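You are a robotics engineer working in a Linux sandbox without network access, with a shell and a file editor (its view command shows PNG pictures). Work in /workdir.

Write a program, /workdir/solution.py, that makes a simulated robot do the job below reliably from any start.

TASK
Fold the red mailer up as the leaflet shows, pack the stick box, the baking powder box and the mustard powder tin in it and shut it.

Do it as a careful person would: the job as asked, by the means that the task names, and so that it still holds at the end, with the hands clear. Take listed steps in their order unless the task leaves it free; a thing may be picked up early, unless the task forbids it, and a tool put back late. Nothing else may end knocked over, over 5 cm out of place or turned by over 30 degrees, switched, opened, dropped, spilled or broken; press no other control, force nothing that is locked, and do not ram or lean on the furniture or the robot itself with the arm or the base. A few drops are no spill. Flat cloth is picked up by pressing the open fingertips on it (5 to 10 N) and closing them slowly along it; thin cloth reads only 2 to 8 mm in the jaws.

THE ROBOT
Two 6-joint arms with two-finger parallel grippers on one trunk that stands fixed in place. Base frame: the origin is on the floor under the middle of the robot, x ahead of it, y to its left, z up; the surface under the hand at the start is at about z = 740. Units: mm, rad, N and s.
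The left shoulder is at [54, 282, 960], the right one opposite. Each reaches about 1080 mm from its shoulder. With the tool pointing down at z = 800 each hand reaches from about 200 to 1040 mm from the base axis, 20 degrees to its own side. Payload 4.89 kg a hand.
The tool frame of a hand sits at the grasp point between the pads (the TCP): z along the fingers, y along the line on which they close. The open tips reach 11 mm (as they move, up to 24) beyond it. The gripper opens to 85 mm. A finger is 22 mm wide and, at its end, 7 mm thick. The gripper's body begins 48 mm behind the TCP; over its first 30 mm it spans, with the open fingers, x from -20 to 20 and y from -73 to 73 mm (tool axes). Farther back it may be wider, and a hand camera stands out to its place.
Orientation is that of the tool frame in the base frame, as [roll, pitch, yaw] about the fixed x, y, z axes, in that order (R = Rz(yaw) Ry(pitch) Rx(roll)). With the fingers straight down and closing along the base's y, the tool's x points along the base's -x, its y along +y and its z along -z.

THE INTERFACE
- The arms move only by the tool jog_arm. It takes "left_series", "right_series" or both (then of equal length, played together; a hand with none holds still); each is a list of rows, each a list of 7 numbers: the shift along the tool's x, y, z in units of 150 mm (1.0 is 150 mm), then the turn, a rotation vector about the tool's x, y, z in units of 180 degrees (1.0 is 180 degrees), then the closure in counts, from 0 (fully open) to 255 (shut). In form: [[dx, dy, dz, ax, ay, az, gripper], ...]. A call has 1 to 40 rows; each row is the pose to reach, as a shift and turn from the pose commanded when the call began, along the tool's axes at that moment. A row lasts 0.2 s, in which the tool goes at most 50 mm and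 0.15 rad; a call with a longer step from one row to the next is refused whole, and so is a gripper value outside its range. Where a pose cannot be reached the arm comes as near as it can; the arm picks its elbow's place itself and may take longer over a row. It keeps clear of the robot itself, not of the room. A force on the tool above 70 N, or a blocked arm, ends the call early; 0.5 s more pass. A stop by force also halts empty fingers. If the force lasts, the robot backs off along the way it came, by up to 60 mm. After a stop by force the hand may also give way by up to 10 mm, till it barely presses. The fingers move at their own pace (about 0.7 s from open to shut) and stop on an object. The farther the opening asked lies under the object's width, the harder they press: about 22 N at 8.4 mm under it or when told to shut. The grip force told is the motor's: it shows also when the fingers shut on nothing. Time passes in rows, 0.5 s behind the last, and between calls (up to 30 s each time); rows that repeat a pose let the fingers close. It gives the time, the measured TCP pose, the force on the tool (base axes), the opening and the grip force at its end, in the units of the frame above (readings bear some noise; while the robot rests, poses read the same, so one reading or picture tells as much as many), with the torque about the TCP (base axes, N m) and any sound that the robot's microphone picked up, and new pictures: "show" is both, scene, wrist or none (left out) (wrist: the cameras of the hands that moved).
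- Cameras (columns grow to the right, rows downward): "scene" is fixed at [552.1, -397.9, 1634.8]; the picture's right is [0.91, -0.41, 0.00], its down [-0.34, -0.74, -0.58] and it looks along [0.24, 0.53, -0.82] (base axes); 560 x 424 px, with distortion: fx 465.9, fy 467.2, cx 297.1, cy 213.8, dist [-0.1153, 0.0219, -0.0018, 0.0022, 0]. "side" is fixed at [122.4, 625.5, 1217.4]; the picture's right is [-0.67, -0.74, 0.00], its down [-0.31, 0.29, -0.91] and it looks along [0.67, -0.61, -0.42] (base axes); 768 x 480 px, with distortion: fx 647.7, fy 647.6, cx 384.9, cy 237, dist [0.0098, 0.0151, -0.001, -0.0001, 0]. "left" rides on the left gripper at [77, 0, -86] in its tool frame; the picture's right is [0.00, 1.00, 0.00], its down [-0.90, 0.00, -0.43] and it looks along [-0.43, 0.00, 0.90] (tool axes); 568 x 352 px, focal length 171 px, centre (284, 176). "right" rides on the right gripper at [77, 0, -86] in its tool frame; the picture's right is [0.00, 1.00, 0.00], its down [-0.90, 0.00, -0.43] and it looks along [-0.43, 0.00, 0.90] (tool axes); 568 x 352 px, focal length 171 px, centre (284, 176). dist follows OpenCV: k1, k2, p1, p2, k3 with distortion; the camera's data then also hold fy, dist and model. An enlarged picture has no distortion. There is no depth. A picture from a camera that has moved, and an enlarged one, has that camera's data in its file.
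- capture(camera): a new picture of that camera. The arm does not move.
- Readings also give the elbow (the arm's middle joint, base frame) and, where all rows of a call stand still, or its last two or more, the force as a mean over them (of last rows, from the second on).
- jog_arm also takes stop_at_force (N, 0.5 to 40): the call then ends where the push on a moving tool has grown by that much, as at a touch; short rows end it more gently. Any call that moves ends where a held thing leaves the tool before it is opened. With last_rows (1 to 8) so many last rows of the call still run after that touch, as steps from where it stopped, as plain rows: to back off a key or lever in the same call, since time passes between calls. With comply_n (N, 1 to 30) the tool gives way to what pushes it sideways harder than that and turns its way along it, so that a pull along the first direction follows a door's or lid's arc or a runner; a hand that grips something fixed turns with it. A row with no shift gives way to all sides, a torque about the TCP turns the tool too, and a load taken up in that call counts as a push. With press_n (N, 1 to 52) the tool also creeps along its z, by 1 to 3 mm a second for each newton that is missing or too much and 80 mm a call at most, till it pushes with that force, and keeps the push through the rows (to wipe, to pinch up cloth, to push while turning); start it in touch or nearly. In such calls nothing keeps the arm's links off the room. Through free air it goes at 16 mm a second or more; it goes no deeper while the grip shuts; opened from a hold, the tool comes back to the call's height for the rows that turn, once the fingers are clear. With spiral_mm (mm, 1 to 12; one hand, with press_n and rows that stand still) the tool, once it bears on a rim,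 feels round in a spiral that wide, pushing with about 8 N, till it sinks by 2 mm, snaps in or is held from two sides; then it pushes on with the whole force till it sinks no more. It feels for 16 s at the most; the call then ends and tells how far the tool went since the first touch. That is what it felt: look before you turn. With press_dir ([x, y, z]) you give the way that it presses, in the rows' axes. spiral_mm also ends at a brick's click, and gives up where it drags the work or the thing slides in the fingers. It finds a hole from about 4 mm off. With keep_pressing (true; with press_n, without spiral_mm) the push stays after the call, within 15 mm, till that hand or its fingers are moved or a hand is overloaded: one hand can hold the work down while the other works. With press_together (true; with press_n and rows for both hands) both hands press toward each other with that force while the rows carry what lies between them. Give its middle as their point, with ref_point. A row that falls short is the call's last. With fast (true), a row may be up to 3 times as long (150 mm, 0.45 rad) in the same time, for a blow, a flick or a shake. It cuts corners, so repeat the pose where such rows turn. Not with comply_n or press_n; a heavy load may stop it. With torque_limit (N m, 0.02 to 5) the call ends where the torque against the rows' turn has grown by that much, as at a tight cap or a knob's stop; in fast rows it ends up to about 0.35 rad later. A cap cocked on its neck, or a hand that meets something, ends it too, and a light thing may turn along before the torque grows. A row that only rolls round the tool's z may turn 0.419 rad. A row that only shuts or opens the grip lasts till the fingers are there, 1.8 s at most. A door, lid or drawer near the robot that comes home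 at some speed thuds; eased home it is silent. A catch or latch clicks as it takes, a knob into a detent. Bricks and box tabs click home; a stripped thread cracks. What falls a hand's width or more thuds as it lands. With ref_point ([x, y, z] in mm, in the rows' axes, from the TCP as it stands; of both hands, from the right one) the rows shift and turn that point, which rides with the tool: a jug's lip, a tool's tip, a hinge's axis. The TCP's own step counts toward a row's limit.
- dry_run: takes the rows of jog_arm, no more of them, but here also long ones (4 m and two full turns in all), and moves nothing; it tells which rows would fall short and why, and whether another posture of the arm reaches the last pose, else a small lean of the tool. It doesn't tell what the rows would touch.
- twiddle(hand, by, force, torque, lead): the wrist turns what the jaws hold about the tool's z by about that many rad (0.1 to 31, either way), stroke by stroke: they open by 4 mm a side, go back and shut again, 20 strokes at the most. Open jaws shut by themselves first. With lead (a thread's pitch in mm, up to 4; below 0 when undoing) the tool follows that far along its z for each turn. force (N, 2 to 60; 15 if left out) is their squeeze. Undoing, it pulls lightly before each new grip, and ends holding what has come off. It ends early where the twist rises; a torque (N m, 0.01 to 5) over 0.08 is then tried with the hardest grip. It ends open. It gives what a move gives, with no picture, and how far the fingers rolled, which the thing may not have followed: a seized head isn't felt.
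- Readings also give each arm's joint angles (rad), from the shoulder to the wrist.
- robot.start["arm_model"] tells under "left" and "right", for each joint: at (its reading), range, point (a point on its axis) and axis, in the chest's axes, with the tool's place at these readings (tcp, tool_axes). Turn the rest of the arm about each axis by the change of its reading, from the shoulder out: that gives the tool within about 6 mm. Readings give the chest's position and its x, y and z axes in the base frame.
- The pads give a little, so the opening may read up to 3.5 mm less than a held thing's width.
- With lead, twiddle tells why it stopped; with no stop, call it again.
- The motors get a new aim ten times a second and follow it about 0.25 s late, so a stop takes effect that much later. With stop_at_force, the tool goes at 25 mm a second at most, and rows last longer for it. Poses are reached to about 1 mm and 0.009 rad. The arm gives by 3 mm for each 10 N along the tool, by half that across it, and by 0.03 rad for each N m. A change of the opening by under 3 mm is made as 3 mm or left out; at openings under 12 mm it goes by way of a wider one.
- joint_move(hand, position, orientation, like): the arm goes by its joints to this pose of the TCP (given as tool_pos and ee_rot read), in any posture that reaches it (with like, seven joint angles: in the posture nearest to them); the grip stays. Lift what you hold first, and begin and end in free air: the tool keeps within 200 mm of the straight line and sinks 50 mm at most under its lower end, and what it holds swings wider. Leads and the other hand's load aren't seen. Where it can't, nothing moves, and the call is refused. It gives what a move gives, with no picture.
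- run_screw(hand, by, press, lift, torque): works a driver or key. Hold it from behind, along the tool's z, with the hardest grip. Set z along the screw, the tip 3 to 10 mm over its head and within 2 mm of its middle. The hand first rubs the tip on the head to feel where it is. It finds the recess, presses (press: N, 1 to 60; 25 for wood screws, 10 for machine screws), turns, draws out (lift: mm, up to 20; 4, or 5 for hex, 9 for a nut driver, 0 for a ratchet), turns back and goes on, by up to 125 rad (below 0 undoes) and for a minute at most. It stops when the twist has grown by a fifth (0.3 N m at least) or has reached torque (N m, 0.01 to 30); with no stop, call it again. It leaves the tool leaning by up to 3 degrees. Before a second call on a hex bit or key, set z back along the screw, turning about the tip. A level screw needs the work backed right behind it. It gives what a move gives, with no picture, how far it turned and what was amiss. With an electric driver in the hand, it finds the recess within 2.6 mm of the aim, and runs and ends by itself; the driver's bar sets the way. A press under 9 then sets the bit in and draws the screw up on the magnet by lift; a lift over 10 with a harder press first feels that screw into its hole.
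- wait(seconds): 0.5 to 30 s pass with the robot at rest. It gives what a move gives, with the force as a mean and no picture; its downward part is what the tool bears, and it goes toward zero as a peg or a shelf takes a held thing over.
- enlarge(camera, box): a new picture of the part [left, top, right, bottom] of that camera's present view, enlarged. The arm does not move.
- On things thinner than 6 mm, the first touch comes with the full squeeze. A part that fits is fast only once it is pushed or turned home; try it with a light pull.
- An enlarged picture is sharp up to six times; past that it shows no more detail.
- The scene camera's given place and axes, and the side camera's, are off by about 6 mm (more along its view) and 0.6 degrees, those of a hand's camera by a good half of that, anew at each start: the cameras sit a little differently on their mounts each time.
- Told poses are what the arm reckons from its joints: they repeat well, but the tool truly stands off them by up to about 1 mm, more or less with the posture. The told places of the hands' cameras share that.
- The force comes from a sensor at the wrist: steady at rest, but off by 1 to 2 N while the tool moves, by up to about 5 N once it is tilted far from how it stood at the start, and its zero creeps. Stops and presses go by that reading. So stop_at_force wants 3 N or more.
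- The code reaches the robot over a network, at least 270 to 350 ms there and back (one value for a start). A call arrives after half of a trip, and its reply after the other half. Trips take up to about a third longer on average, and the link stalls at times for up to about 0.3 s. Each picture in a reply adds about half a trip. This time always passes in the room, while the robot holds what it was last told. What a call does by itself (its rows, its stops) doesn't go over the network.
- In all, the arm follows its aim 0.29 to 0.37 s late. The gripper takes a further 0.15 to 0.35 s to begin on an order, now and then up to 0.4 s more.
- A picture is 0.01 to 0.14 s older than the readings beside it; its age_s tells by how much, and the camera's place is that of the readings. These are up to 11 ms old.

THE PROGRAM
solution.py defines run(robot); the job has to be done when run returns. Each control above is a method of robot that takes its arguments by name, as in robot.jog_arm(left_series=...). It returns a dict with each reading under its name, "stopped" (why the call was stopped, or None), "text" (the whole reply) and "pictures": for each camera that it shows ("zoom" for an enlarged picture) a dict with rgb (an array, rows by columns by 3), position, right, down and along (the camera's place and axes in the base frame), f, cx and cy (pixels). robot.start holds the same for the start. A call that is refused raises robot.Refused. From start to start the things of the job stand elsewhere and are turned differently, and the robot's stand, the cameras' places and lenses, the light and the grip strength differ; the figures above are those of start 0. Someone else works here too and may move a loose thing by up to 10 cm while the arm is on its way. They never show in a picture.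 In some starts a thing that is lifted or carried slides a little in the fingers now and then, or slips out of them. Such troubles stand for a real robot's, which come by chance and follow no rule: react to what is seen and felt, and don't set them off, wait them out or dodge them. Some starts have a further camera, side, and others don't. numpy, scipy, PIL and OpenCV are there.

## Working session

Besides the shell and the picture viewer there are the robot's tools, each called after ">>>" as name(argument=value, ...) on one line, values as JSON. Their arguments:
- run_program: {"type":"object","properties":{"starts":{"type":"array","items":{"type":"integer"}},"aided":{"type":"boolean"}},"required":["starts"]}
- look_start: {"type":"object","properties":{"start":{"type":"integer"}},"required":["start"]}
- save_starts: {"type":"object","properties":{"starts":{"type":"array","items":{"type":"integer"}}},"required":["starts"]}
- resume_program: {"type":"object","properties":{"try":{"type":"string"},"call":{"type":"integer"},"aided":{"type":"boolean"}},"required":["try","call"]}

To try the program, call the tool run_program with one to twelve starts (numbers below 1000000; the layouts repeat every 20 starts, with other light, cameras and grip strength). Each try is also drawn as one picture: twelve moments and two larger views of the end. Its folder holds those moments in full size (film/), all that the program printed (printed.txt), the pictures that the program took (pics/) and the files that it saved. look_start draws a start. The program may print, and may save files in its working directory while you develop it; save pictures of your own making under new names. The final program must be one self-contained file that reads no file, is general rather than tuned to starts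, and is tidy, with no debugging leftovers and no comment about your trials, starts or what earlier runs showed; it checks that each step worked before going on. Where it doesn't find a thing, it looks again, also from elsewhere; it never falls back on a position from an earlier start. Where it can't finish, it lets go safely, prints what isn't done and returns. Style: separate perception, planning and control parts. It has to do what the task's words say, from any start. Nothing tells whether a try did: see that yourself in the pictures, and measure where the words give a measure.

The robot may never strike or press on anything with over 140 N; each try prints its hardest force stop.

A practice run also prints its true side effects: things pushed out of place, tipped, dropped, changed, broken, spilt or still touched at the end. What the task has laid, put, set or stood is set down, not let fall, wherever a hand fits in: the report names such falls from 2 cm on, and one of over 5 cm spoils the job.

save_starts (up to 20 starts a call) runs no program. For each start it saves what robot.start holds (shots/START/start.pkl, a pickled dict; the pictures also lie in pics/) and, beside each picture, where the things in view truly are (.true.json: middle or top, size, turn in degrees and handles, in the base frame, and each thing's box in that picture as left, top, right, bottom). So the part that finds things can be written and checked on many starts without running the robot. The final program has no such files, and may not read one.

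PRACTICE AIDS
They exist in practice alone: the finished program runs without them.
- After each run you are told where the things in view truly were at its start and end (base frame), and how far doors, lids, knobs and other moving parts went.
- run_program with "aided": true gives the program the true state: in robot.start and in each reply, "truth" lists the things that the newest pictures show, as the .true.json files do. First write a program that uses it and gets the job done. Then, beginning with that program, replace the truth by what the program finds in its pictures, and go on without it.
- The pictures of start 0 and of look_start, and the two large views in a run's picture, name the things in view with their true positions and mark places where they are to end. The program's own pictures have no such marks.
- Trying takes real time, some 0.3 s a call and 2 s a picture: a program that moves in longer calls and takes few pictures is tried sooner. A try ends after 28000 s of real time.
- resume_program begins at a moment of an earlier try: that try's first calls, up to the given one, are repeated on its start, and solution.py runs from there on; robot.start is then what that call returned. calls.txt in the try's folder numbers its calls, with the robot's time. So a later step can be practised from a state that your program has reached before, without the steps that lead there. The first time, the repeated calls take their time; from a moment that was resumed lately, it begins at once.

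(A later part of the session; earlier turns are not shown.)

```bash
cd /workdir; for r in 020 022 024 025 036 037 040 042 044; do d=$(ls -d runs/${r}_*|head -1); echo "#### $d"; awk '/^def run\(/{f=1} f' $d/solution.py; done; cat lay.py; python3 lay.py 2>/dev/null | head -24; ls runs/044_start3
```

```text
#### runs/020_start3
def run(robot):
    b=Job(robot)
    b.play({'left':[([400,480,1050],DOWN)],'right':[([400,-480,1050],DOWN)]}); b.see(); b.p('start')
    b.hold('left',(10,15),tool(35,160,[0,-1,0]),bias=(0,6)); b.p('hold','left')
    R,off=b.pry('right',(30,-123),(0,1),22,26)
    ed=lambda t,d:(on('front',{'front':t},(30,-123,0))-[0,0,d]-off,R)
    b.mv('right',[ed(t,d) for t,d in ((30,1),(40,3),(50,6))],step=6); b.p('50')
    b.mv('right',[ed(t,d) for t,d in ((60,8),(70,10),(80,13))],step=10); b.p('80'); b.sync('right')
    b.mv('right',[(against('front',{'front':t},(30,-56.5-52),R),R) for t in (100,110,120)]); b.p('120')
    b.mv('right',[(np.array([30,-58,50])-off,R),(np.array([30,-110,50])-off,R),(np.array([30,-110,110])-off,R)]); b.p('rel'); b.sync('right')
    R=frame([0,0,-1],[-1,0,0])
    b.fly('right',(30,-74,110),R,0); b.mv('right',[((30,-74,52),R,0),((30,-62,56),R,counts(50)),((30,-56.5,62),R,counts(10))]); b.p('near')
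    b.mv('right',[((30,-56.5,62),R,255)]); b.p('pinch'); print(b.last['right_gripper_width'])
    b.unhold('left'); b.fly('left',[400,480,1050],DOWN,world=True); b.p('free')
    b.c=np.array([600,0,740.]); b.M=Rz(-np.pi/2)
    b.mv('right',[((30,-56.5,62),R)],step=10,turn=.04); b.p('moved')
    b.mv('right',[((30,-62,56),R,counts(50)),((30,-74,52),R,0),((30,-74,52),R,0),((30,-74,120),R,0)]); b.p('open')
    b.fly('right',[400,-480,1050],DOWN,world=True); b.see(); b.p('end')
#### runs/022_start3
def run(robot):
    b=Job(robot); b.p('start')
    b.hold('left',(30,190),tool(35,180,[0,-1,0]),n=40); b.p('hold','left')
    R,off=b.pry('right',(149,189),(-1,0),14,22)
    ed=lambda t,d:(on('wingR',{'wingR':t},(149,189,0))-[0,0,d]-off,R)
    b.mv('right',[ed(t,d) for t,d in ((30,1),(40,3),(50,6),(60,8),(70,10),(80,13))],step=6); b.p('80'); b.sync('right')
    b.mv('right',[(against('wingR',{'wingR':t},(87+48,189),R),R) for t in (95,105)]); b.p('105')
    b.mv('right',[(np.array([100,189,48])-off,R),(np.array([140,189,48])-off,R)]); b.p('rel'); b.sync('right')
    b.unhold('left'); b.p('unhold'); b.hold('left',(-30,-10),tool(35,180,[0,-1,0]),n=30,z=100); b.p('hold','left'); b.see()
    def grab(th,r=25,w=0):
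        Rp,t=placement('wingR',{'back':th,'wingR':55}); R=Rp@frame([-1,0,0],[0,-1,0]); return Rp@[87+r,189,1.5]+t-tipz(w)*R[:,2],R
    b.fly('right',*grab(0,85,40),counts(40),z=110); b.mv('right',[grab(0,27,40)]); b.p('astride')
    b.mv('right',[(*grab(0),255)]); b.p('pinch'); print(b.last['right_gripper_width'])
    Z=(b.W((100,150,40),R)[0],220); t0=0
    for t in (20,45,70):
        b.mv('right',[grab(x) for x in np.linspace(t0,t,6)],step=10); t0=t; b.p(f'{t}')
    b.look('',zoom=Z); b.see()
    b.mv('right',[grab(x) for x in np.linspace(70,35,6)],step=20); b.p('back')
    b.mv('right',[(*grab(35),counts(40))]*3+[grab(35,85,40)]); b.p('off')
    b.unhold('left'); b.p('unhold'); b.hold('left',(-200,0),tool(25,180,[0,-1,0]),n=30,z=110); b.p('hold','left'); b.see()
    K=np.array([(12,60,0,70),(20,60,5,70),(45,60,22,70),(70,58,32,70),(90,55,38,70),(115,45,35,70),(135,35,25,60),(175,30,20,60)],float)
    def pose(t):
        l,az,X=[np.interp(t,K[:,0],K[:,i]) for i in (1,2,3)]; R=tool(l,az,[-1,0,0])
        return against('lid',{'back':t},(X,190),R),R
    p,R=pose(20)
    b.fly('right',p+[110,0,20],R,255); b.mv('right',[(p+[90,0,0],R),(p,R)],step=25); b.p('under'); t0=20
    for t in (45,70,100,130,150,162):
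        b.mv('right',[pose(x) for x in np.linspace(t0,t,6)],step=20); t0=t; b.p(f'{t}')
    b.look('',zoom=Z); b.see()
    b.mv('right',[pose(x) for x in np.linspace(162,70,12)],step=25); b.p('back')
    b.back('right',120); b.look('',zoom=Z); b.see(); b.p('end')
#### runs/024_start3
def run(robot):
    b=Job(robot); b.p('start')
    p,R=lid_pose(20)
    b.fly('right',p+[110,0,20],R,255); b.mv('right',[(p+[90,0,0],R),(p,R)],step=25); t0=20
    for t in (100,130,148,158):
        b.mv('right',[lid_pose(x) for x in np.linspace(t0,t,int(t-t0)//8+2)],step=15); t0=t; b.p(f'{t}')
    b.mv('right',[lid_pose(x) for x in np.linspace(158,65,12)],step=25); b.p('back')
    b.back('right',130)
    p,R=front_pose(38); b.fly('right',p+[0,-40,30],R,z=290); b.mv('right',[(p+[0,-25,5],R),(p,R)],step=15); t0=38; b.p('under')
    for t in (90,130,140,150):
        b.mv('right',[front_pose(x) for x in np.linspace(t0,t,int(t-t0)//8+2)],step=8); t0=t; b.p(f'{t}')
    b.mv('right',[front_pose(x) for x in np.linspace(150,65,10)],step=15); b.back('right',70); b.p('back'); b.see()
    for fb in 'fb':
        p,R=ear_pose(1,fb,-25); b.fly('right',p+[90,0,50],R,z=290 if fb=='f' else 0); b.mv('right',[(p+[45,0,5],R),(p,R)],step=20); t0=-25
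        for t in (20,60,100,135,162):
            b.mv('right',[ear_pose(1,fb,x) for x in np.linspace(t0,t,6)],step=8); t0=t; b.p(f'{fb} {t}')
        b.mv('right',[ear_pose(1,fb,x) for x in np.linspace(162,70,9)],step=15); b.back('right',130); b.p('back')
    both(b,'end')
#### runs/025_start3
def run(robot):
    b=Job(robot); b.p('start')
    b.unhold('left'); b.hold('right',(200,0),tool(25,0,[0,-1,0]),n=30,z=110); b.p('hold')
    ears(b,-1,'left')
    b.unhold('right'); b.fly('right',[450,-400,1000],DOWN,world=True); b.see(); b.p('ears')
    b.hold('left',*midhold(1),n=40,z=200,up=120); b.p('hold','left')
    s=1;k='R';h='right'
    R,off=b.pry(h,(238*s,-10),(-s,0),10,22)
    A=lambda T:{'top'+k:T/2,'inner'+k:T/2}
    ed=lambda t,d:(on('inner'+k,A(t),(238*s,-10,0))-[0,0,d]-off,R)
    b.mv(h,[ed(t,d) for t,d in ((30,1),(40,3),(50,6))],step=6); b.p('50')
    b.mv(h,[ed(t,d) for t,d in ((60,8),(70,10),(80,13))],step=6); b.p('80'); b.sync(h)
    for T in (100,130,160):
        b.mv(h,[(against('inner'+k,A(t),(222*s,-20),R),R) for t in (T-15,T)],step=8); b.p(f'{T}')
    b.mv(h,[(against('inner'+k,A(t),(222*s,-20),R),R) for t in (140,120,100)]+[(np.array([215*s,-20,55])-off,R)],step=15); b.p('rel'); b.sync(h)
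    b.look('',zoom=(b.W((150,0,40),R)[0],150)); both(b,'end')
#### runs/036_start3
def run(robot):
    b=Job(robot); b.p('start'); b.grip['right']=counts(50); b.grip['left']=counts(24)
    b.go('left',b.cmd['left'][0]+[0,0,60],step=15); b.sync('left'); b.back('left',60); b.see()
    R=frame(lean(30,-90),[0,-1,0]); b.mv('right',[(stand((95,-5),R,35,10),R)]); b.play({'right':[(*b.cmd['right'],255)]*2}); b.see(); b.p('held')
    side(b,-1,'left')
    b.look('',zoom=(b.W((0,0,40),DOWN)[0],200),cams=('scene',))
#### runs/037_start3
def run(robot):
    b=Job(robot); b.p('start'); b.grip['left']=counts(16)
    b.back('left',70,counts(30)); wing(b,-1,'left'); b.see(); wall_hold(b,'left',-1)
    b.play({'right':[(*b.cmd['right'],counts(30))]*2}); b.back('right',60); b.see(); wing(b,1,'right'); b.see()
    h='right'; p,R=tuck_pinch(1,0,0,r=115); b.fly(h,p,R,counts(50),z=290); b.mv(h,[tuck_pinch(1,0,0)]); b.play({h:[(*b.cmd[h],255)]*2}); b.p('pinch'); print(b.last[h+'_gripper_width'])
    for a,c in ((0,.3),(.3,.6),(.6,1)):
        b.mv(h,[tuck_pinch(1,-45*x,88*x) for x in np.linspace(a,c,5)[1:]],step=12); b.p(f'{c}')
    b.mv(h,[tuck_pinch(1,-45*x,88*x) for x in (.8,.6,.5)],step=12); b.play({h:[(*b.cmd[h],counts(50))]*2}); b.back(h,60); b.see(); b.p('rel')
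    b.look('',zoom=(b.W((0,0,80),DOWN)[0],200),cams=('scene',))
#### runs/040_start3
def run(robot):
    b=Job(robot); b.p('start'); b.grip['right']=counts(50); b.grip['left']=255; h='right'
    P=np.array(((-16,41,50),(0,52,52),(12,68,50),(14,85,48),(14,100,46),(14,114,44),(30,114,40),(45,114,38),(55,114,36),(66,114,34)),float)
    p,R,g=close_pose(1,*P[0]); b.fly(h,p+[0,15,25],R,g,z=0); b.mv(h,[(p+[0,15,0],R),(p,R)])
    for i,(A,B) in enumerate(zip(P,P[1:])):
        b.mv(h,[close_pose(1,*(A+(B-A)*x)) for x in np.linspace(0,1,6)[1:]],step=10); b.note(b.r.capture(camera='scene')); b.p(f'{B}')
        if i==4: b.play({'left':[(*b.cmd['left'],counts(24))]*2}); b.back('left',80); b.go('left',b.cmd['left'][0]+[0,100,0]); b.p('free')
    b.look('',zoom=(b.W((0,0,80),DOWN)[0],200),cams=('scene',))
#### runs/042_start3
def run(robot):
    b=Job(robot); b.p('start'); h='right'; b.grip[h]=counts(40)
    def q(t): b.p(t,h); print('   w',b.last[h+'_gripper_width'],b.here(h)[0],[l for l in b.last['text'].split('\n') if 'heard' in l])
    b.c[:2]=612,3
    def cp(l,t,rb,ra):
        ang={**UP,'lid':l,'tuck':t}; B=on('tuck',ang,(0,233+rb,0)); A=on('lid',ang,(0,233-ra,0)); d=B-A; w=np.linalg.norm(d); d/=w; z=np.array([0,-d[2],d[1]])
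        return (A+B)/2-tipz(w)*z,frame(z,[1,0,0]),counts(w)
    P=np.array(((66,114,34,34),(73,106,27,36),(79,98,17,40)),float)
    for A,B in zip(P,P[1:]): b.mv(h,[cp(*(A+(B-A)*x)) for x in np.linspace(0,1,6)[1:]],step=10); q(f'{B}')
    b.look('',zoom=(b.W((0,-40,70),DOWN)[0],100),cams=('scene',)); b.note(b.r.capture(camera='scene'))
    b.mv(h,[lid_push(1,79+3*x,12,46+39*x,40) for x in np.linspace(0,1,10)],step=6); q('open')
    b.mv(h,[lid_push(1,l,12,85,40) for l in (85,88,90)],step=6); q('90')
    b.press(h,10,[0,0,-1],rows=5); q('press')
    b.go(h,b.cmd[h][0]+[0,0,40],step=8); b.sync(h); b.go(h,b.cmd[h][0]+[0,-100,150]); b.see(); q('free')
    b.note(b.r.wait(seconds=20)); q('later')
    b.look('',zoom=(b.W((0,0,40),DOWN)[0],150),cams=('scene',))
#### runs/044_start3
def run(robot):
    b=Job(robot); b.p('start'); b.grip['right']=counts(50); b.grip['left']=255; h='right'
    b.mv(h,[tuck_pinch(1,-16,41,r=110)]); b.mv(h,[tuck_pinch(1,-16,41)]); b.play({h:[(*b.cmd[h],255)]*2}); b.p('pinch')
    b.mv(h,[tuck_pinch(1,-16-56*x,41+47*x) for x in np.linspace(0,1,9)[1:]],step=12); b.p('bent')
    b.mv(h,[tuck_pinch(1,-72+36*x,88-44*x) for x in np.linspace(0,1,5)[1:]],step=12); b.play({h:[(*b.cmd[h],counts(50))]*2}); b.back(h,60); b.see(); b.p('rel')
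    b.fly(h,[450,-420,1050],DOWN,world=True,z=290)
    b.play({'left':[(*b.cmd['left'],counts(24))]*2}); b.back('left',80); b.fly('left',[450,420,1050],DOWN,world=True,z=200); b.see()
    def item(n):
        b.see(); t=b.truth[n]; d=b.M.T@(np.array(t['centre'])-b.c); print(n,d,t['yaw']-np.degrees(np.arctan2(b.M[1,0],b.M[0,0])),t['tilt'],b.c); return t
    def pick(h,n,width,ax,ln=0,op=85):
        t=item(n); a=np.radians(t['yaw']+ax); x=np.array([np.cos(a),np.sin(a),0]); 
        ref=[0,1,0] if ln else [-1,0,0]
        if x@ref<0: x=-x
        if 'tin' in n: x=np.array([-1.,0,0])
        R=frame([0,0,-1]+x*np.tan(np.radians(ln)),x); p=stand(t['centre'][:2],R,748,width)
        b.fly(h,p+[0,0,50],R,counts(op),z=200,world=True); b.go(h,p,step=15); b.play({h:[(*b.cmd[h],255)]*2}); print('w',b.last[h+'_gripper_width']); b.go(h,p+[0,0,130]); print('w',b.last[h+'_gripper_width'])
    def put(h,R,pt,width,z=12):
        p=stand(pt,R,z,width); b.fly(h,p+[-260 if h=='left' else 260,-70,90],R,255); b.mv(h,[(p+[0,-70,90],R),(p+[0,0,90],R)]); b.p('over',h)
        for dz in (15,8,4,0): b.mv(h,[(p+[0,0,dz],R)]*2,step=15); b.p(f'dz {dz}',h)
        b.play({h:[(*b.cmd[h],counts(width+5))]*2}); b.p('open',h); print(b.last[h+'_gripper_width']); b.mv(h,[(p+[0,0,90],R)],step=15); b.mv(h,[(p+[0,-80,90],R)])
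    h='left'; pick(h,'stick box',36,0,12); put(h,tool(12,0,[-1,0,0]),(5,-1),36)
    R=tool(8,90,[0,-1,0]); b.fly(h,stand((5,-35),R,100,50),R,counts(50)); b.mv(h,[(stand((5,-35),R,9,50),R)],step=15); b.p('down',h)
    b.mv(h,[(stand((5,4),R,9,50),R)],step=8); b.p('pushed',h); b.mv(h,[(stand((5,0),R,9,50),R),(stand((5,-10),R,110,50),R)]); b.mv(h,[(np.array([0,-120,150.]),R)]); b.fly(h,[450,420,1050],DOWN,world=True,z=200); item('stick box')
    h='right'; R=tool(0,0,[0,-1,0]); pick(h,'baking powder box',75,90); put(h,R,(5,-19),75)
    R=tool(0,0,[0,-1,0]); b.fly(h,stand((-47,-19),R,100,0),R,255); b.mv(h,[(stand((-47,-19),R,9,0),R)],step=15); b.p('down',h)
    b.mv(h,[(stand((-1,-19),R,9,0),R)],step=8); b.p('pushed',h); b.mv(h,[(stand((-5,-19),R,9,0),R),(stand((-5,-19),R,110,0),R)]); b.mv(h,[(np.array([0,-120,150.]),R)]); b.fly(h,[450,-420,1050],DOWN,world=True,z=200); item('baking powder box')
    pick(h,'mustard powder tin',51,90); put(h,tool(8,0,[0,-1,0]),(-35,-19),51); b.mv(h,[(np.array([0,-120,150.]),R)]); b.fly(h,[450,-420,1050],DOWN,world=True,z=200); item('mustard powder tin'); item('baking powder box'); item('stick box'); b.p('end')
    b.look('',zoom=(b.W((0,0,40),DOWN)[0],150),cams=('scene',))
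import json,glob,numpy as np
def layout(s):
    T={}
    for f in glob.glob(f'/workdir/shots/{s}/pics/*.true.json'):
        for t in json.load(open(f))['things']: T[t['name']]=t
    return T
if __name__=='__main__':
  for s in range(20):
    T=layout(s); m=T['red mailer']; a=np.radians(m['yaw']); R=np.array([[np.cos(a),np.sin(a)],[-np.sin(a),np.cos(a)]])
    print(s,[int(v) for v in m['centre'][:2]],int(m['yaw']),*[f"{n[:5]}{[int(v) for v in T[n]['centre'][:2]]}{int(T[n]['yaw'])}~{[int(v) for v in R@(np.array(T[n]['centre'][:2])-m['centre'][:2])]}".replace(' ','') for n in ('stick box','baking powder box','mustard powder tin') if n in T],'leaf',T.get('mailer leaflet',{}).get('centre','')[:2],len(glob.glob(f'shots/{s}/pics/*.png')))
0 [694, 46] -81 stick[784,383]92~[-318,141] bakin[971,-245]135~[330,228] musta[931,-143]-16~[223,204] leaf  4
1 [507, 129] -93 stick[669,334]-110~[-213,151] bakin[622,-176]2~[298,130] musta[499,-178]60~[306,8] leaf  4
2 [572, 24] 70 stick[536,350]67~[294,145] bakin[435,-341]-1~[-389,3] musta[566,-306]-156~[-312,-107] leaf [942.0, 55.0] 4
3 [589, -41] -79 stick[727,240]179~[-249,189] bakin[676,-363]-67~[332,23] musta[510,-275]58~[214,-122] leaf  4
4 [660, -72] -61 stick[758,355]21~[-325,292] bakin[555,-313]175~[159,-208] musta[784,-423]146~[367,-61] leaf  4
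5 [576, -152] 107 stick[625,332]-156~[448,-188] bakin[642,-497]-150~[-349,37] musta[491,-420]-18~[-231,159] leaf  4
6 [731, -13] -85 stick[867,317]-90~[-316,164] bakin[777,-339]-18~[328,17] musta[624,-388]-51~[364,-139] leaf  4
7 [715, -52] -65 stick[711,428]-174~[-436,199] bakin[820,-403]-70~[362,-53] musta[622,-276]-176~[163,-178] leaf  4
8 [647, -104] -55 stick[589,214]1~[-293,134] bakin[758,-394]-166~[301,-75] musta[709,-494]-107~[355,-172] leaf  4
9 [562, -135] -78 stick[509,247]169~[-384,27] bakin[665,-482]-24~[360,28] musta[757,-362]171~[262,143] leaf  4
10 [683, -107] -67 stick[745,204]34~[-262,178] bakin[738,-502]108~[385,-103] musta[885,-354]-176~[306,89] leaf  4
11 [641, -108] 22 stick[614,343]-33~[143,428] bakin[683,-405]-168~[-72,-291] musta[684,-307]41~[-34,-200] leaf  4
12 [656, 76] -56 stick[678,383]174~[-242,189] bakin[615,-249]87~[246,-215] musta[546,-409]-151~[340,-362] leaf  4
13 [641, 133] -107 stick[873,434]-10~[-355,133] bakin[778,-130]-101~[211,207] musta[647,-250]103~[364,117] leaf  4
14 [797, -51] 106 stick[818,357]171~[386,-132] bakin[817,-434]171~[-373,86] musta[697,-380]0~[-288,186] leaf  4
15 [640, 49] -150 stick[516,310]-1~[-23,-288] bakin[680,-304]22~[141,325] musta[498,-374]-41~[334,295] leaf  4
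16 [536, 28] -26 stick[472,356]-137~[-201,266] bakin[531,-299]120~[138,-296] musta[674,-203]-157~[225,-147] leaf  4
17 [648, 9] -127 stick[555,238]11~[-126,-212] bakin[686,-300]20~[223,216] musta[723,-454]4~[324,338] leaf  4
18 [585, -131] -66 stick[708,265]134~[-311,273] bakin[799,-275]-85~[218,136] musta[551,-361]-28~[196,-124] leaf  4
19 [694, -46] -107 stick[621,217]-93~[-230,-146] bakin[783,-430]-148~[341,197] musta[821,-322]-178~[226,202] leaf  4
calls.txt
film
film.png
pics
printed.txt
solution.py
```

View /workdir/start0/pics/000_scene.png

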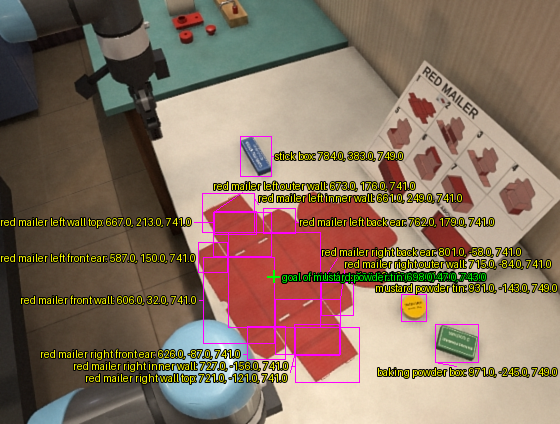

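```bash
cd /workdir; awk '/^def run\(/{f=1} f' runs/035_start3/solution.py; sed -n '/^class Bot/,$p' lib0.py | head -90; python3 - <<'E'
import json
T=json.load(open('shots/3/pics/000_scene.true.json'))['things']
for t in T[:7]: print(t)
E
tail -5 runs/044_start3/calls.txt
```

```text
def run(robot):
    b=Job(robot); b.p('start'); h='right'; s=1; k='R'
    def q(t): b.p(t); print(b.last[h+'_gripper_width'],b.here(h)[0],[l for l in b.last['text'].split('\n') if 'sound' in l.lower() or 'click' in l or 'hear' in l])
    b.grip[h]=counts(13); b.press(h,35,[0,0,-1],rows=3); q('35')
    b.grip[h]=255; b.press(h,35,[0,0,-1],rows=6); q('shut')
    b.press(h,45,[0,0,-1],rows=6); q('45')
    b.grip[h]=counts(16); b.press(h,35,[0,0,-1],rows=6); q('loose')
    b.mv(h,[(b.here(h)[0]+[0,0,16],b.here(h)[1])]); b.sync(h); q('up')
    b.play({h:[(*b.cmd[h],counts(50))]*3}); q('open')
    b.look('',zoom=(b.W((100,0,40),DOWN)[0],120),cams=('scene',))
class Bot:
    def __init__(s,robot):
        s.r=robot; s.last=robot.start; s.grip={'left':0,'right':0}; s.cmd={}
        for h in s.grip:
            s.sync(h); s.grip[h]=0 if s.last[h+'_gripper_width']>80 else 255
        s.truth={}; s.note(robot.start)
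    def note(s,r):
        if 'left_tool_pos' in r or 'right_tool_pos' in r: s.last={**s.last,**r}
        if r.get('truth'): s.truth={}
        for t in r.get('truth',[]) or []: s.truth[t['name'].replace('red mailer ','')]=t
        return r
    def meas(s,h): return np.array(s.last[h+'_tool_pos'],float),Rot.from_euler('xyz',s.last[h+'_ee_rot']).as_matrix()
    def sync(s,h): s.cmd[h]=s.meas(h)
    def force(s,h): return np.array(s.last[h+'_wrist_force'])
    def play(s,paths,step=40,turn=0.14,**kw):
        """paths: hand -> list of (p,R,grip); same length"""
        hs=list(paths); n=len(paths[hs[0]]); cur={h:s.cmd[h] for h in hs}; rows={h:[] for h in hs}
        g={h:s.grip[h] for h in hs}
        for i in range(n):
            k=1
            for h in hs:
                p,R=paths[h][i][:2]
                k=max(k,int(np.ceil(np.linalg.norm(p-cur[h][0])/step-1e-9)),int(np.ceil(np.linalg.norm(rvec(cur[h][1].T@R))/turn-1e-9)))
            for h in hs:
                p,R=paths[h][i][:2]; p=np.asarray(p,float); p0,R0=cur[h]; w=rvec(R0.T@R)
                if len(paths[h][i])>2 and paths[h][i][2] is not None: g[h]=paths[h][i][2]
                for j in range(1,k+1): rows[h].append((p0+(p-p0)*j/k,R0@rot(w*j/k),g[h]))
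                cur[h]=(p,R)
        N=len(rows[hs[0]]); i=0
        while i<N:
            j=min(N,i+40)
            while j>i+1 and any(np.linalg.norm(rvec(s.cmd[h][1].T@r[1]))>2.8 for h in hs for r in rows[h][i:j]): j-=1
            a={}
            for h in hs:
                p0,R0=s.cmd[h]
                a[h+'_series']=[[*map(float,R0.T@(p-p0)/150),*map(float,rvec(R0.T@R)/np.pi),int(gg)] for p,R,gg in rows[h][i:j]]
            r=s.note(s.r.jog_arm(**a,**kw))
            for h in hs:
                s.cmd[h]=rows[h][j-1][:2]; s.grip[h]=rows[h][j-1][2]
            if r['stopped']:
                if 'as was asked' not in r['stopped']: print('  STOP',r['stopped'])
                for h in hs: s.sync(h)
                return r
            if 'short by' in r['text']: print('  SHORT',[l for l in r['text'].split('\n') if 'short by' in l])
            if 'press_n' in kw or 'short by' in r['text']:
                for h in hs: s.sync(h)
            i=j
        return r
    def go(s,h,p,R=None,grip=None,**kw):
        return s.play({h:[(np.asarray(p,float),s.cmd[h][1] if R is None else R,grip)]},**kw)
    def err(s,h):
        p,R=s.meas(h); return p-s.cmd[h][0],np.degrees(rvec(R@s.cmd[h][1].T))

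    def look(s,tag='',cams=('side',),zoom=None):
        for c in cams:
            if zoom is None: s.note(s.r.capture(camera=c))
            else:
                s.cams=getattr(s,'cams',dict(s.r.start['pictures']))
                if c not in s.cams: s.cams[c]=s.r.capture(camera=c)['pictures'][c]
                P=s.cams[c]; d=np.asarray(zoom[0])-P['position']; z=d@P['along']
                u=P['cx']+P['f']*(d@P['right'])/z; v=P['cy']+P['f']*(d@P['down'])/z; w=P['f']*zoom[1]/z; H,W=P['rgb'].shape[:2]; h=w*H/W
                u=np.clip(u,w,W-w); v=np.clip(v,h,H-h)
                s.truth={}; s.note(s.r.enlarge(camera=c,box=[int(u-w),int(v-h),int(u+w),int(v+h)]))
        m=s.truth.get('red mailer',{})
        ab=lambda n:''.join(w[0] for w in n.split()).upper()
        print(tag,m.get('centre'),m.get('yaw'),m.get('tilt'),' '.join(f"{ab(n)}={t['now']:.0f}" for n,t in sorted(s.truth.items()) if abs(t.get('now',0))>1))
    def press(s,h,n,d,rows=8,**kw):
        p,R=s.cmd[h]
        return s.play({h:[(p,R)]*rows},press_n=n,press_dir=[float(v) for v in R.T@unit(d)],**kw)
    def st(s,tag,h='right',ref=None):
        m=s.truth.get('red mailer',{}); ab=lambda n:''.join(w[0] for w in n.split()).upper()
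        print(tag,'F',s.force(h),'' if ref is None else s.meas(h)[0]-ref,s.moved(m),' '.join(f"{ab(n)}={t['now']:.1f}" for n,t in sorted(s.truth.items()) if abs(t.get('now',0))>.5))

    def moved(s,m):
        k=(m.get('centre'),m.get('yaw'),m.get('tilt'))
        if k==getattr(s,'_k',None): return ''
        s._k=k; return k
{'name': 'red mailer', 'centre': [589.0, -41.0, 741.0], 'size': [196.0, 113.0, 3.0], 'yaw': -79.0, 'tilt': 0, 'foot_top_z': [740.0, 743.0], 'box': [238, 191, 326, 263]}
{'name': 'stick box', 'centre': [727.0, 240.0, 749.0], 'size': [120.0, 36.0, 18.0], 'yaw': 179.0, 'tilt': 0, 'foot_top_z': [740.0, 758.0], 'box': [375, 162, 429, 191]}
{'name': 'red mailer inside', 'top': [593.0, -40.0, 743.0], 'size': [152.0, 86.0], 'yaw': -79.0}
{'name': 'baking powder box', 'centre': [676.0, -363.0, 749.0], 'size': [75.0, 48.0, 18.0], 'yaw': -67.0, 'tilt': 0, 'foot_top_z': [740.0, 758.0], 'box': [192, 329, 238, 380]}
{'name': 'mustard powder tin', 'centre': [510.0, -275.0, 749.0], 'size': [51.0, 51.0, 18.0], 'yaw': 58.0, 'tilt': 0, 'foot_top_z': [740.0, 758.0], 'box': [162, 263, 192, 290]}
{'name': 'red mailer right inner wall', 'centre': [627.0, -243.0, 741.0], 'handles': [[632.0, -267.0, 741.0]], 'moves': 'turns', 'axis': [-0.98, -0.19, 0.0], 'pivot': [621.0, -210.0, 741.0], 'now': 0.0, 'shut_open': [90.0, 0.0], 'box': [204, 273, 274, 317]}
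{'name': 'red mailer left inner wall', 'centre': [550.0, 160.0, 741.0], 'handles': [[545.0, 185.0, 741.0]], 'moves': 'turns', 'axis': [0.98, 0.19, 0.0], 'pivot': [556.0, 128.0, 741.0], 'now': 0.0, 'shut_open': [90.0, 0.0], 'box': [292, 160, 343, 184]}
366 812.4 s jog_arm
367 812.7 s capture
368 813.2 s capture
369 813.6 s capture
370 814.1 s enlarge
```

```bash
cd /workdir; for r in 026 027 028 029 030 031 032 033 034; do d=$(ls -d runs/${r}_*|head -1); echo "#### $d $(head -1 $d/printed.txt | cut -c1-80)"; awk '/^def run\(/{f=1} f' $d/solution.py | grep -n -i "unhold\|ear_hold" | cut -c1-260; done; cat runs/044_start3/printed.txt | cut -c1-150 | head -50
```

```text
#### runs/026_start3 start F [-0.2  0.3  0.6] ([606.0, 1.0, 741.0], -89.0, 0) back=67 bearL=85 bearR=
#### runs/027_start3 start F [-0.4  0.   0.3] ([606.0, 1.0, 741.0], -89.0, 0) back=78 bearL=85 bearR=
#### runs/028_start3 start F [-0.8  0.1  0.1] ([606.0, 1.0, 741.0], -89.0, 0) back=74 bearL=85 bearR=
#### runs/029_start3 start F [-0.8  0.1  0.1] ([606.0, 1.0, 741.0], -89.0, 0) back=74 bearL=85 bearR=
4:    b.mv(h,[(p0+[80,0,0],R0,g),(p+[70,0,15],R,g)]); b.unhold('left'); b.see(); ear_hold(b,'left',-1); b.see()
#### runs/030_start3 start F [0.1 1.5 2. ] ([606.0, 1.0, 741.0], -89.0, 0) back=74 bearL=85 bearR=90 
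4:    b.unhold('left'); b.see(); b.p('free'); ear_hold(b,'left',-1); b.see()
#### runs/031_start3 start F [5.1 0.7 2.9] ([606.0, 3.0, 741.0], -89.0, 0) bearL=86 bearR=90 fearL=88
7:    b.unhold('left'); b.go(h,b.cmd[h][0]+[0,0,120]); b.see(); q('free')
#### runs/032_start3 start F [5.1 0.7 2.9] ([606.0, 3.0, 741.0], -89.0, 0) back=91 bearL=86 fearL=88 
#### runs/033_start3 start F [5.1 0.7 2.9] ([606.0, 3.0, 741.0], -89.0, 0) back=91 bearL=86 fearL=88 
#### runs/034_start3 [588.7 -41.1 740. ] [[ 0.2  1.   0. ]
start F [ 0.5  0.4 -0.5] ([612.0, 3.0, 742.0], -86.0, 0) back=89 fearL=90 front=90 innerL=91 innerR=90 lid=-16 outerL=90 topL=90 tuck=41 wingL=91 wing
pinch F [ 0.9  0.3 -0.1]  back=89 fearL=90 front=90 innerL=91 innerR=90 lid=-15 outerL=90 topL=90 tuck=41 wingL=91 wingR=91
bent F [1.8 2.7 4.1]  back=88 fearL=90 front=90 innerL=91 innerR=90 lid=-69 outerL=90 topL=90 tuck=87 wingL=91 wingR=91
rel F [-0.2  0.4 -0.2]  back=90 fearL=90 front=90 innerL=91 innerR=90 lid=-35 outerL=90 topL=90 tuck=44 wingL=91 wingR=91
stick box [-222.3  118.8    9. ] 266.0 0 [612.   3. 740.]
w 35.2
w 35.2
over F [-0.5  0.3 -0.2] ([612.0, 3.0, 741.0], -86.0, 0) back=90 front=90 innerL=91 innerR=90 lid=-35 outerR=90 topL=88 topR=89 tuck=44 wingL=91 wingR=
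dz 15 F [ 0.   0.5 -0.6]  back=90 fearL=90 front=90 innerL=91 innerR=90 lid=-35 outerL=90 outerR=90 topL=88 topR=89 wingR=91
dz 8 F [-0.1  0.  -0.3]  back=90 fearL=90 front=90 innerL=91 innerR=90 lid=-35 outerL=90 outerR=90 topL=88 topR=89 wingR=91
dz 4 F [-0.3  0.3 -0.8]  back=90 fearL=90 front=90 innerL=91 innerR=90 lid=-35 outerL=90 outerR=90 topL=88 topR=89 wingR=91
dz 0 F [-0.7  0.9  0.4]  back=90 fearL=90 front=90 innerL=91 innerR=90 lid=-35 outerL=90 outerR=90 topL=88 topR=89 wingR=91
open F [-0.4  0.8 -0.6] ([611.0, 3.0, 741.0], -86.0, 0) back=90 fearL=90 front=90 innerL=91 innerR=90 lid=-35 outerL=90 outerR=90 topL=88 topR=89 wing
41.2
down F [0.1 0.2 0.2]  back=90 fearL=90 front=90 innerL=91 innerR=90 lid=-35 outerL=90 outerR=90 topL=88 topR=89 wingR=91
pushed F [ 0.2 -1.2  1. ] ([616.0, 3.0, 741.0], -86.0, 0) back=90 fearL=90 front=90 innerL=91 innerR=90 lid=-34 outerL=90 outerR=90 topL=88 topR=89 wi
stick box [ 6.2 30.6 12. ] 180.0 0 [616.   3. 740.]
baking powder box [369.3  34.3   9. ] 19.0 0 [616.   3. 740.]
w 75.2
w 75.2
over F [-0.8  0.4  0.2]  back=90 fearL=90 front=90 innerL=91 innerR=90 lid=-34 outerR=90 topL=88 topR=89 wingL=91 wingR=90
dz 15 F [-0.4  0.9  0.1]  back=90 fearL=90 front=90 innerL=91 innerR=90 lid=-34 outerL=90 outerR=90 topL=88 topR=89 wingR=90
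dz 8 F [-0.5  0.9  0.2]  back=90 fearL=90 front=90 innerL=91 innerR=90 lid=-34 outerL=90 outerR=90 topL=88 topR=89 wingR=90
dz 4 F [-0.2  1.1  0. ]  back=90 fearL=90 front=90 innerL=91 innerR=90 lid=-34 outerL=90 outerR=90 topL=88 topR=89 wingR=90
dz 0 F [ 0.2 -0.3  7.5]  back=90 fearL=90 front=90 innerL=91 innerR=90 lid=-34 outerL=90 outerR=90 topL=88 topR=89 wingR=90
open F [-0.5  1.   0.6]  back=90 fearL=90 front=90 innerL=91 innerR=90 lid=-34 outerL=90 outerR=90 topL=88 topR=89 wingR=90
80.0
down F [-0.2  0.7  0.4]  back=90 fearL=90 front=90 innerL=91 innerR=90 lid=-34 outerL=90 outerR=90 topL=88 topR=89 wingL=91
pushed F [-0.8  0.7  0.5]  back=90 fearL=90 front=90 innerL=91 innerR=90 lid=-34 outerL=90 outerR=90 topL=88 topR=89 wingL=91
baking powder box [ 49.8 -19.5  12. ] -1.0 0 [616.   3. 740.]
mustard powder tin [ 269.9 -125.1    9. ] 144.0 0 [616.   3. 740.]
w 50.4
w 50.0
over F [-0.8  0.8  0.4]  back=90 fearL=90 front=90 innerL=91 lid=-34 outerL=90 topL=88 topR=89 tuck=44 wingL=91 wingR=90
dz 15 F [-0.4  0.9  0.2]  back=90 fearL=90 front=90 innerL=91 innerR=90 lid=-34 outerL=90 outerR=90 topL=88 topR=89 wingL=91
dz 8 F [-0.6  0.5  0.4]  back=90 fearL=90 front=90 innerL=91 innerR=90 lid=-34 outerL=90 outerR=90 topL=88 topR=89 wingL=91
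dz 4 F [-0.8  1.1  0.1]  back=90 fearL=90 front=90 innerL=91 innerR=90 lid=-34 outerL=90 outerR=90 topL=88 topR=89 wingL=91
dz 0 F [-0.5  0.8  0.2]  back=90 fearL=90 front=90 innerL=91 innerR=90 lid=-34 outerL=90 outerR=90 topL=88 topR=89 wingL=91
open F [-0.6  0.7  0.8]  back=90 fearL=90 front=90 innerL=91 innerR=90 lid=-34 outerL=90 outerR=90 topL=88 topR=89 wingL=91
56.0
mustard powder tin [-36.4 -19.5  12. ] 147.0 0 [616.   3. 740.]
baking powder box [ 49.8 -19.5  12. ] -1.0 0 [616.   3. 740.]
stick box [ 6.2 30.6 12. ] 180.0 0 [616.   3. 740.]
end F [-0.7  1.1  0. ]  fearL=90 topL=88 topR=89 wingL=91
 [616.0, 3.0, 741.0] -86.0 0 LFE=90 LLW=91 LWT=88 RWT=89
```

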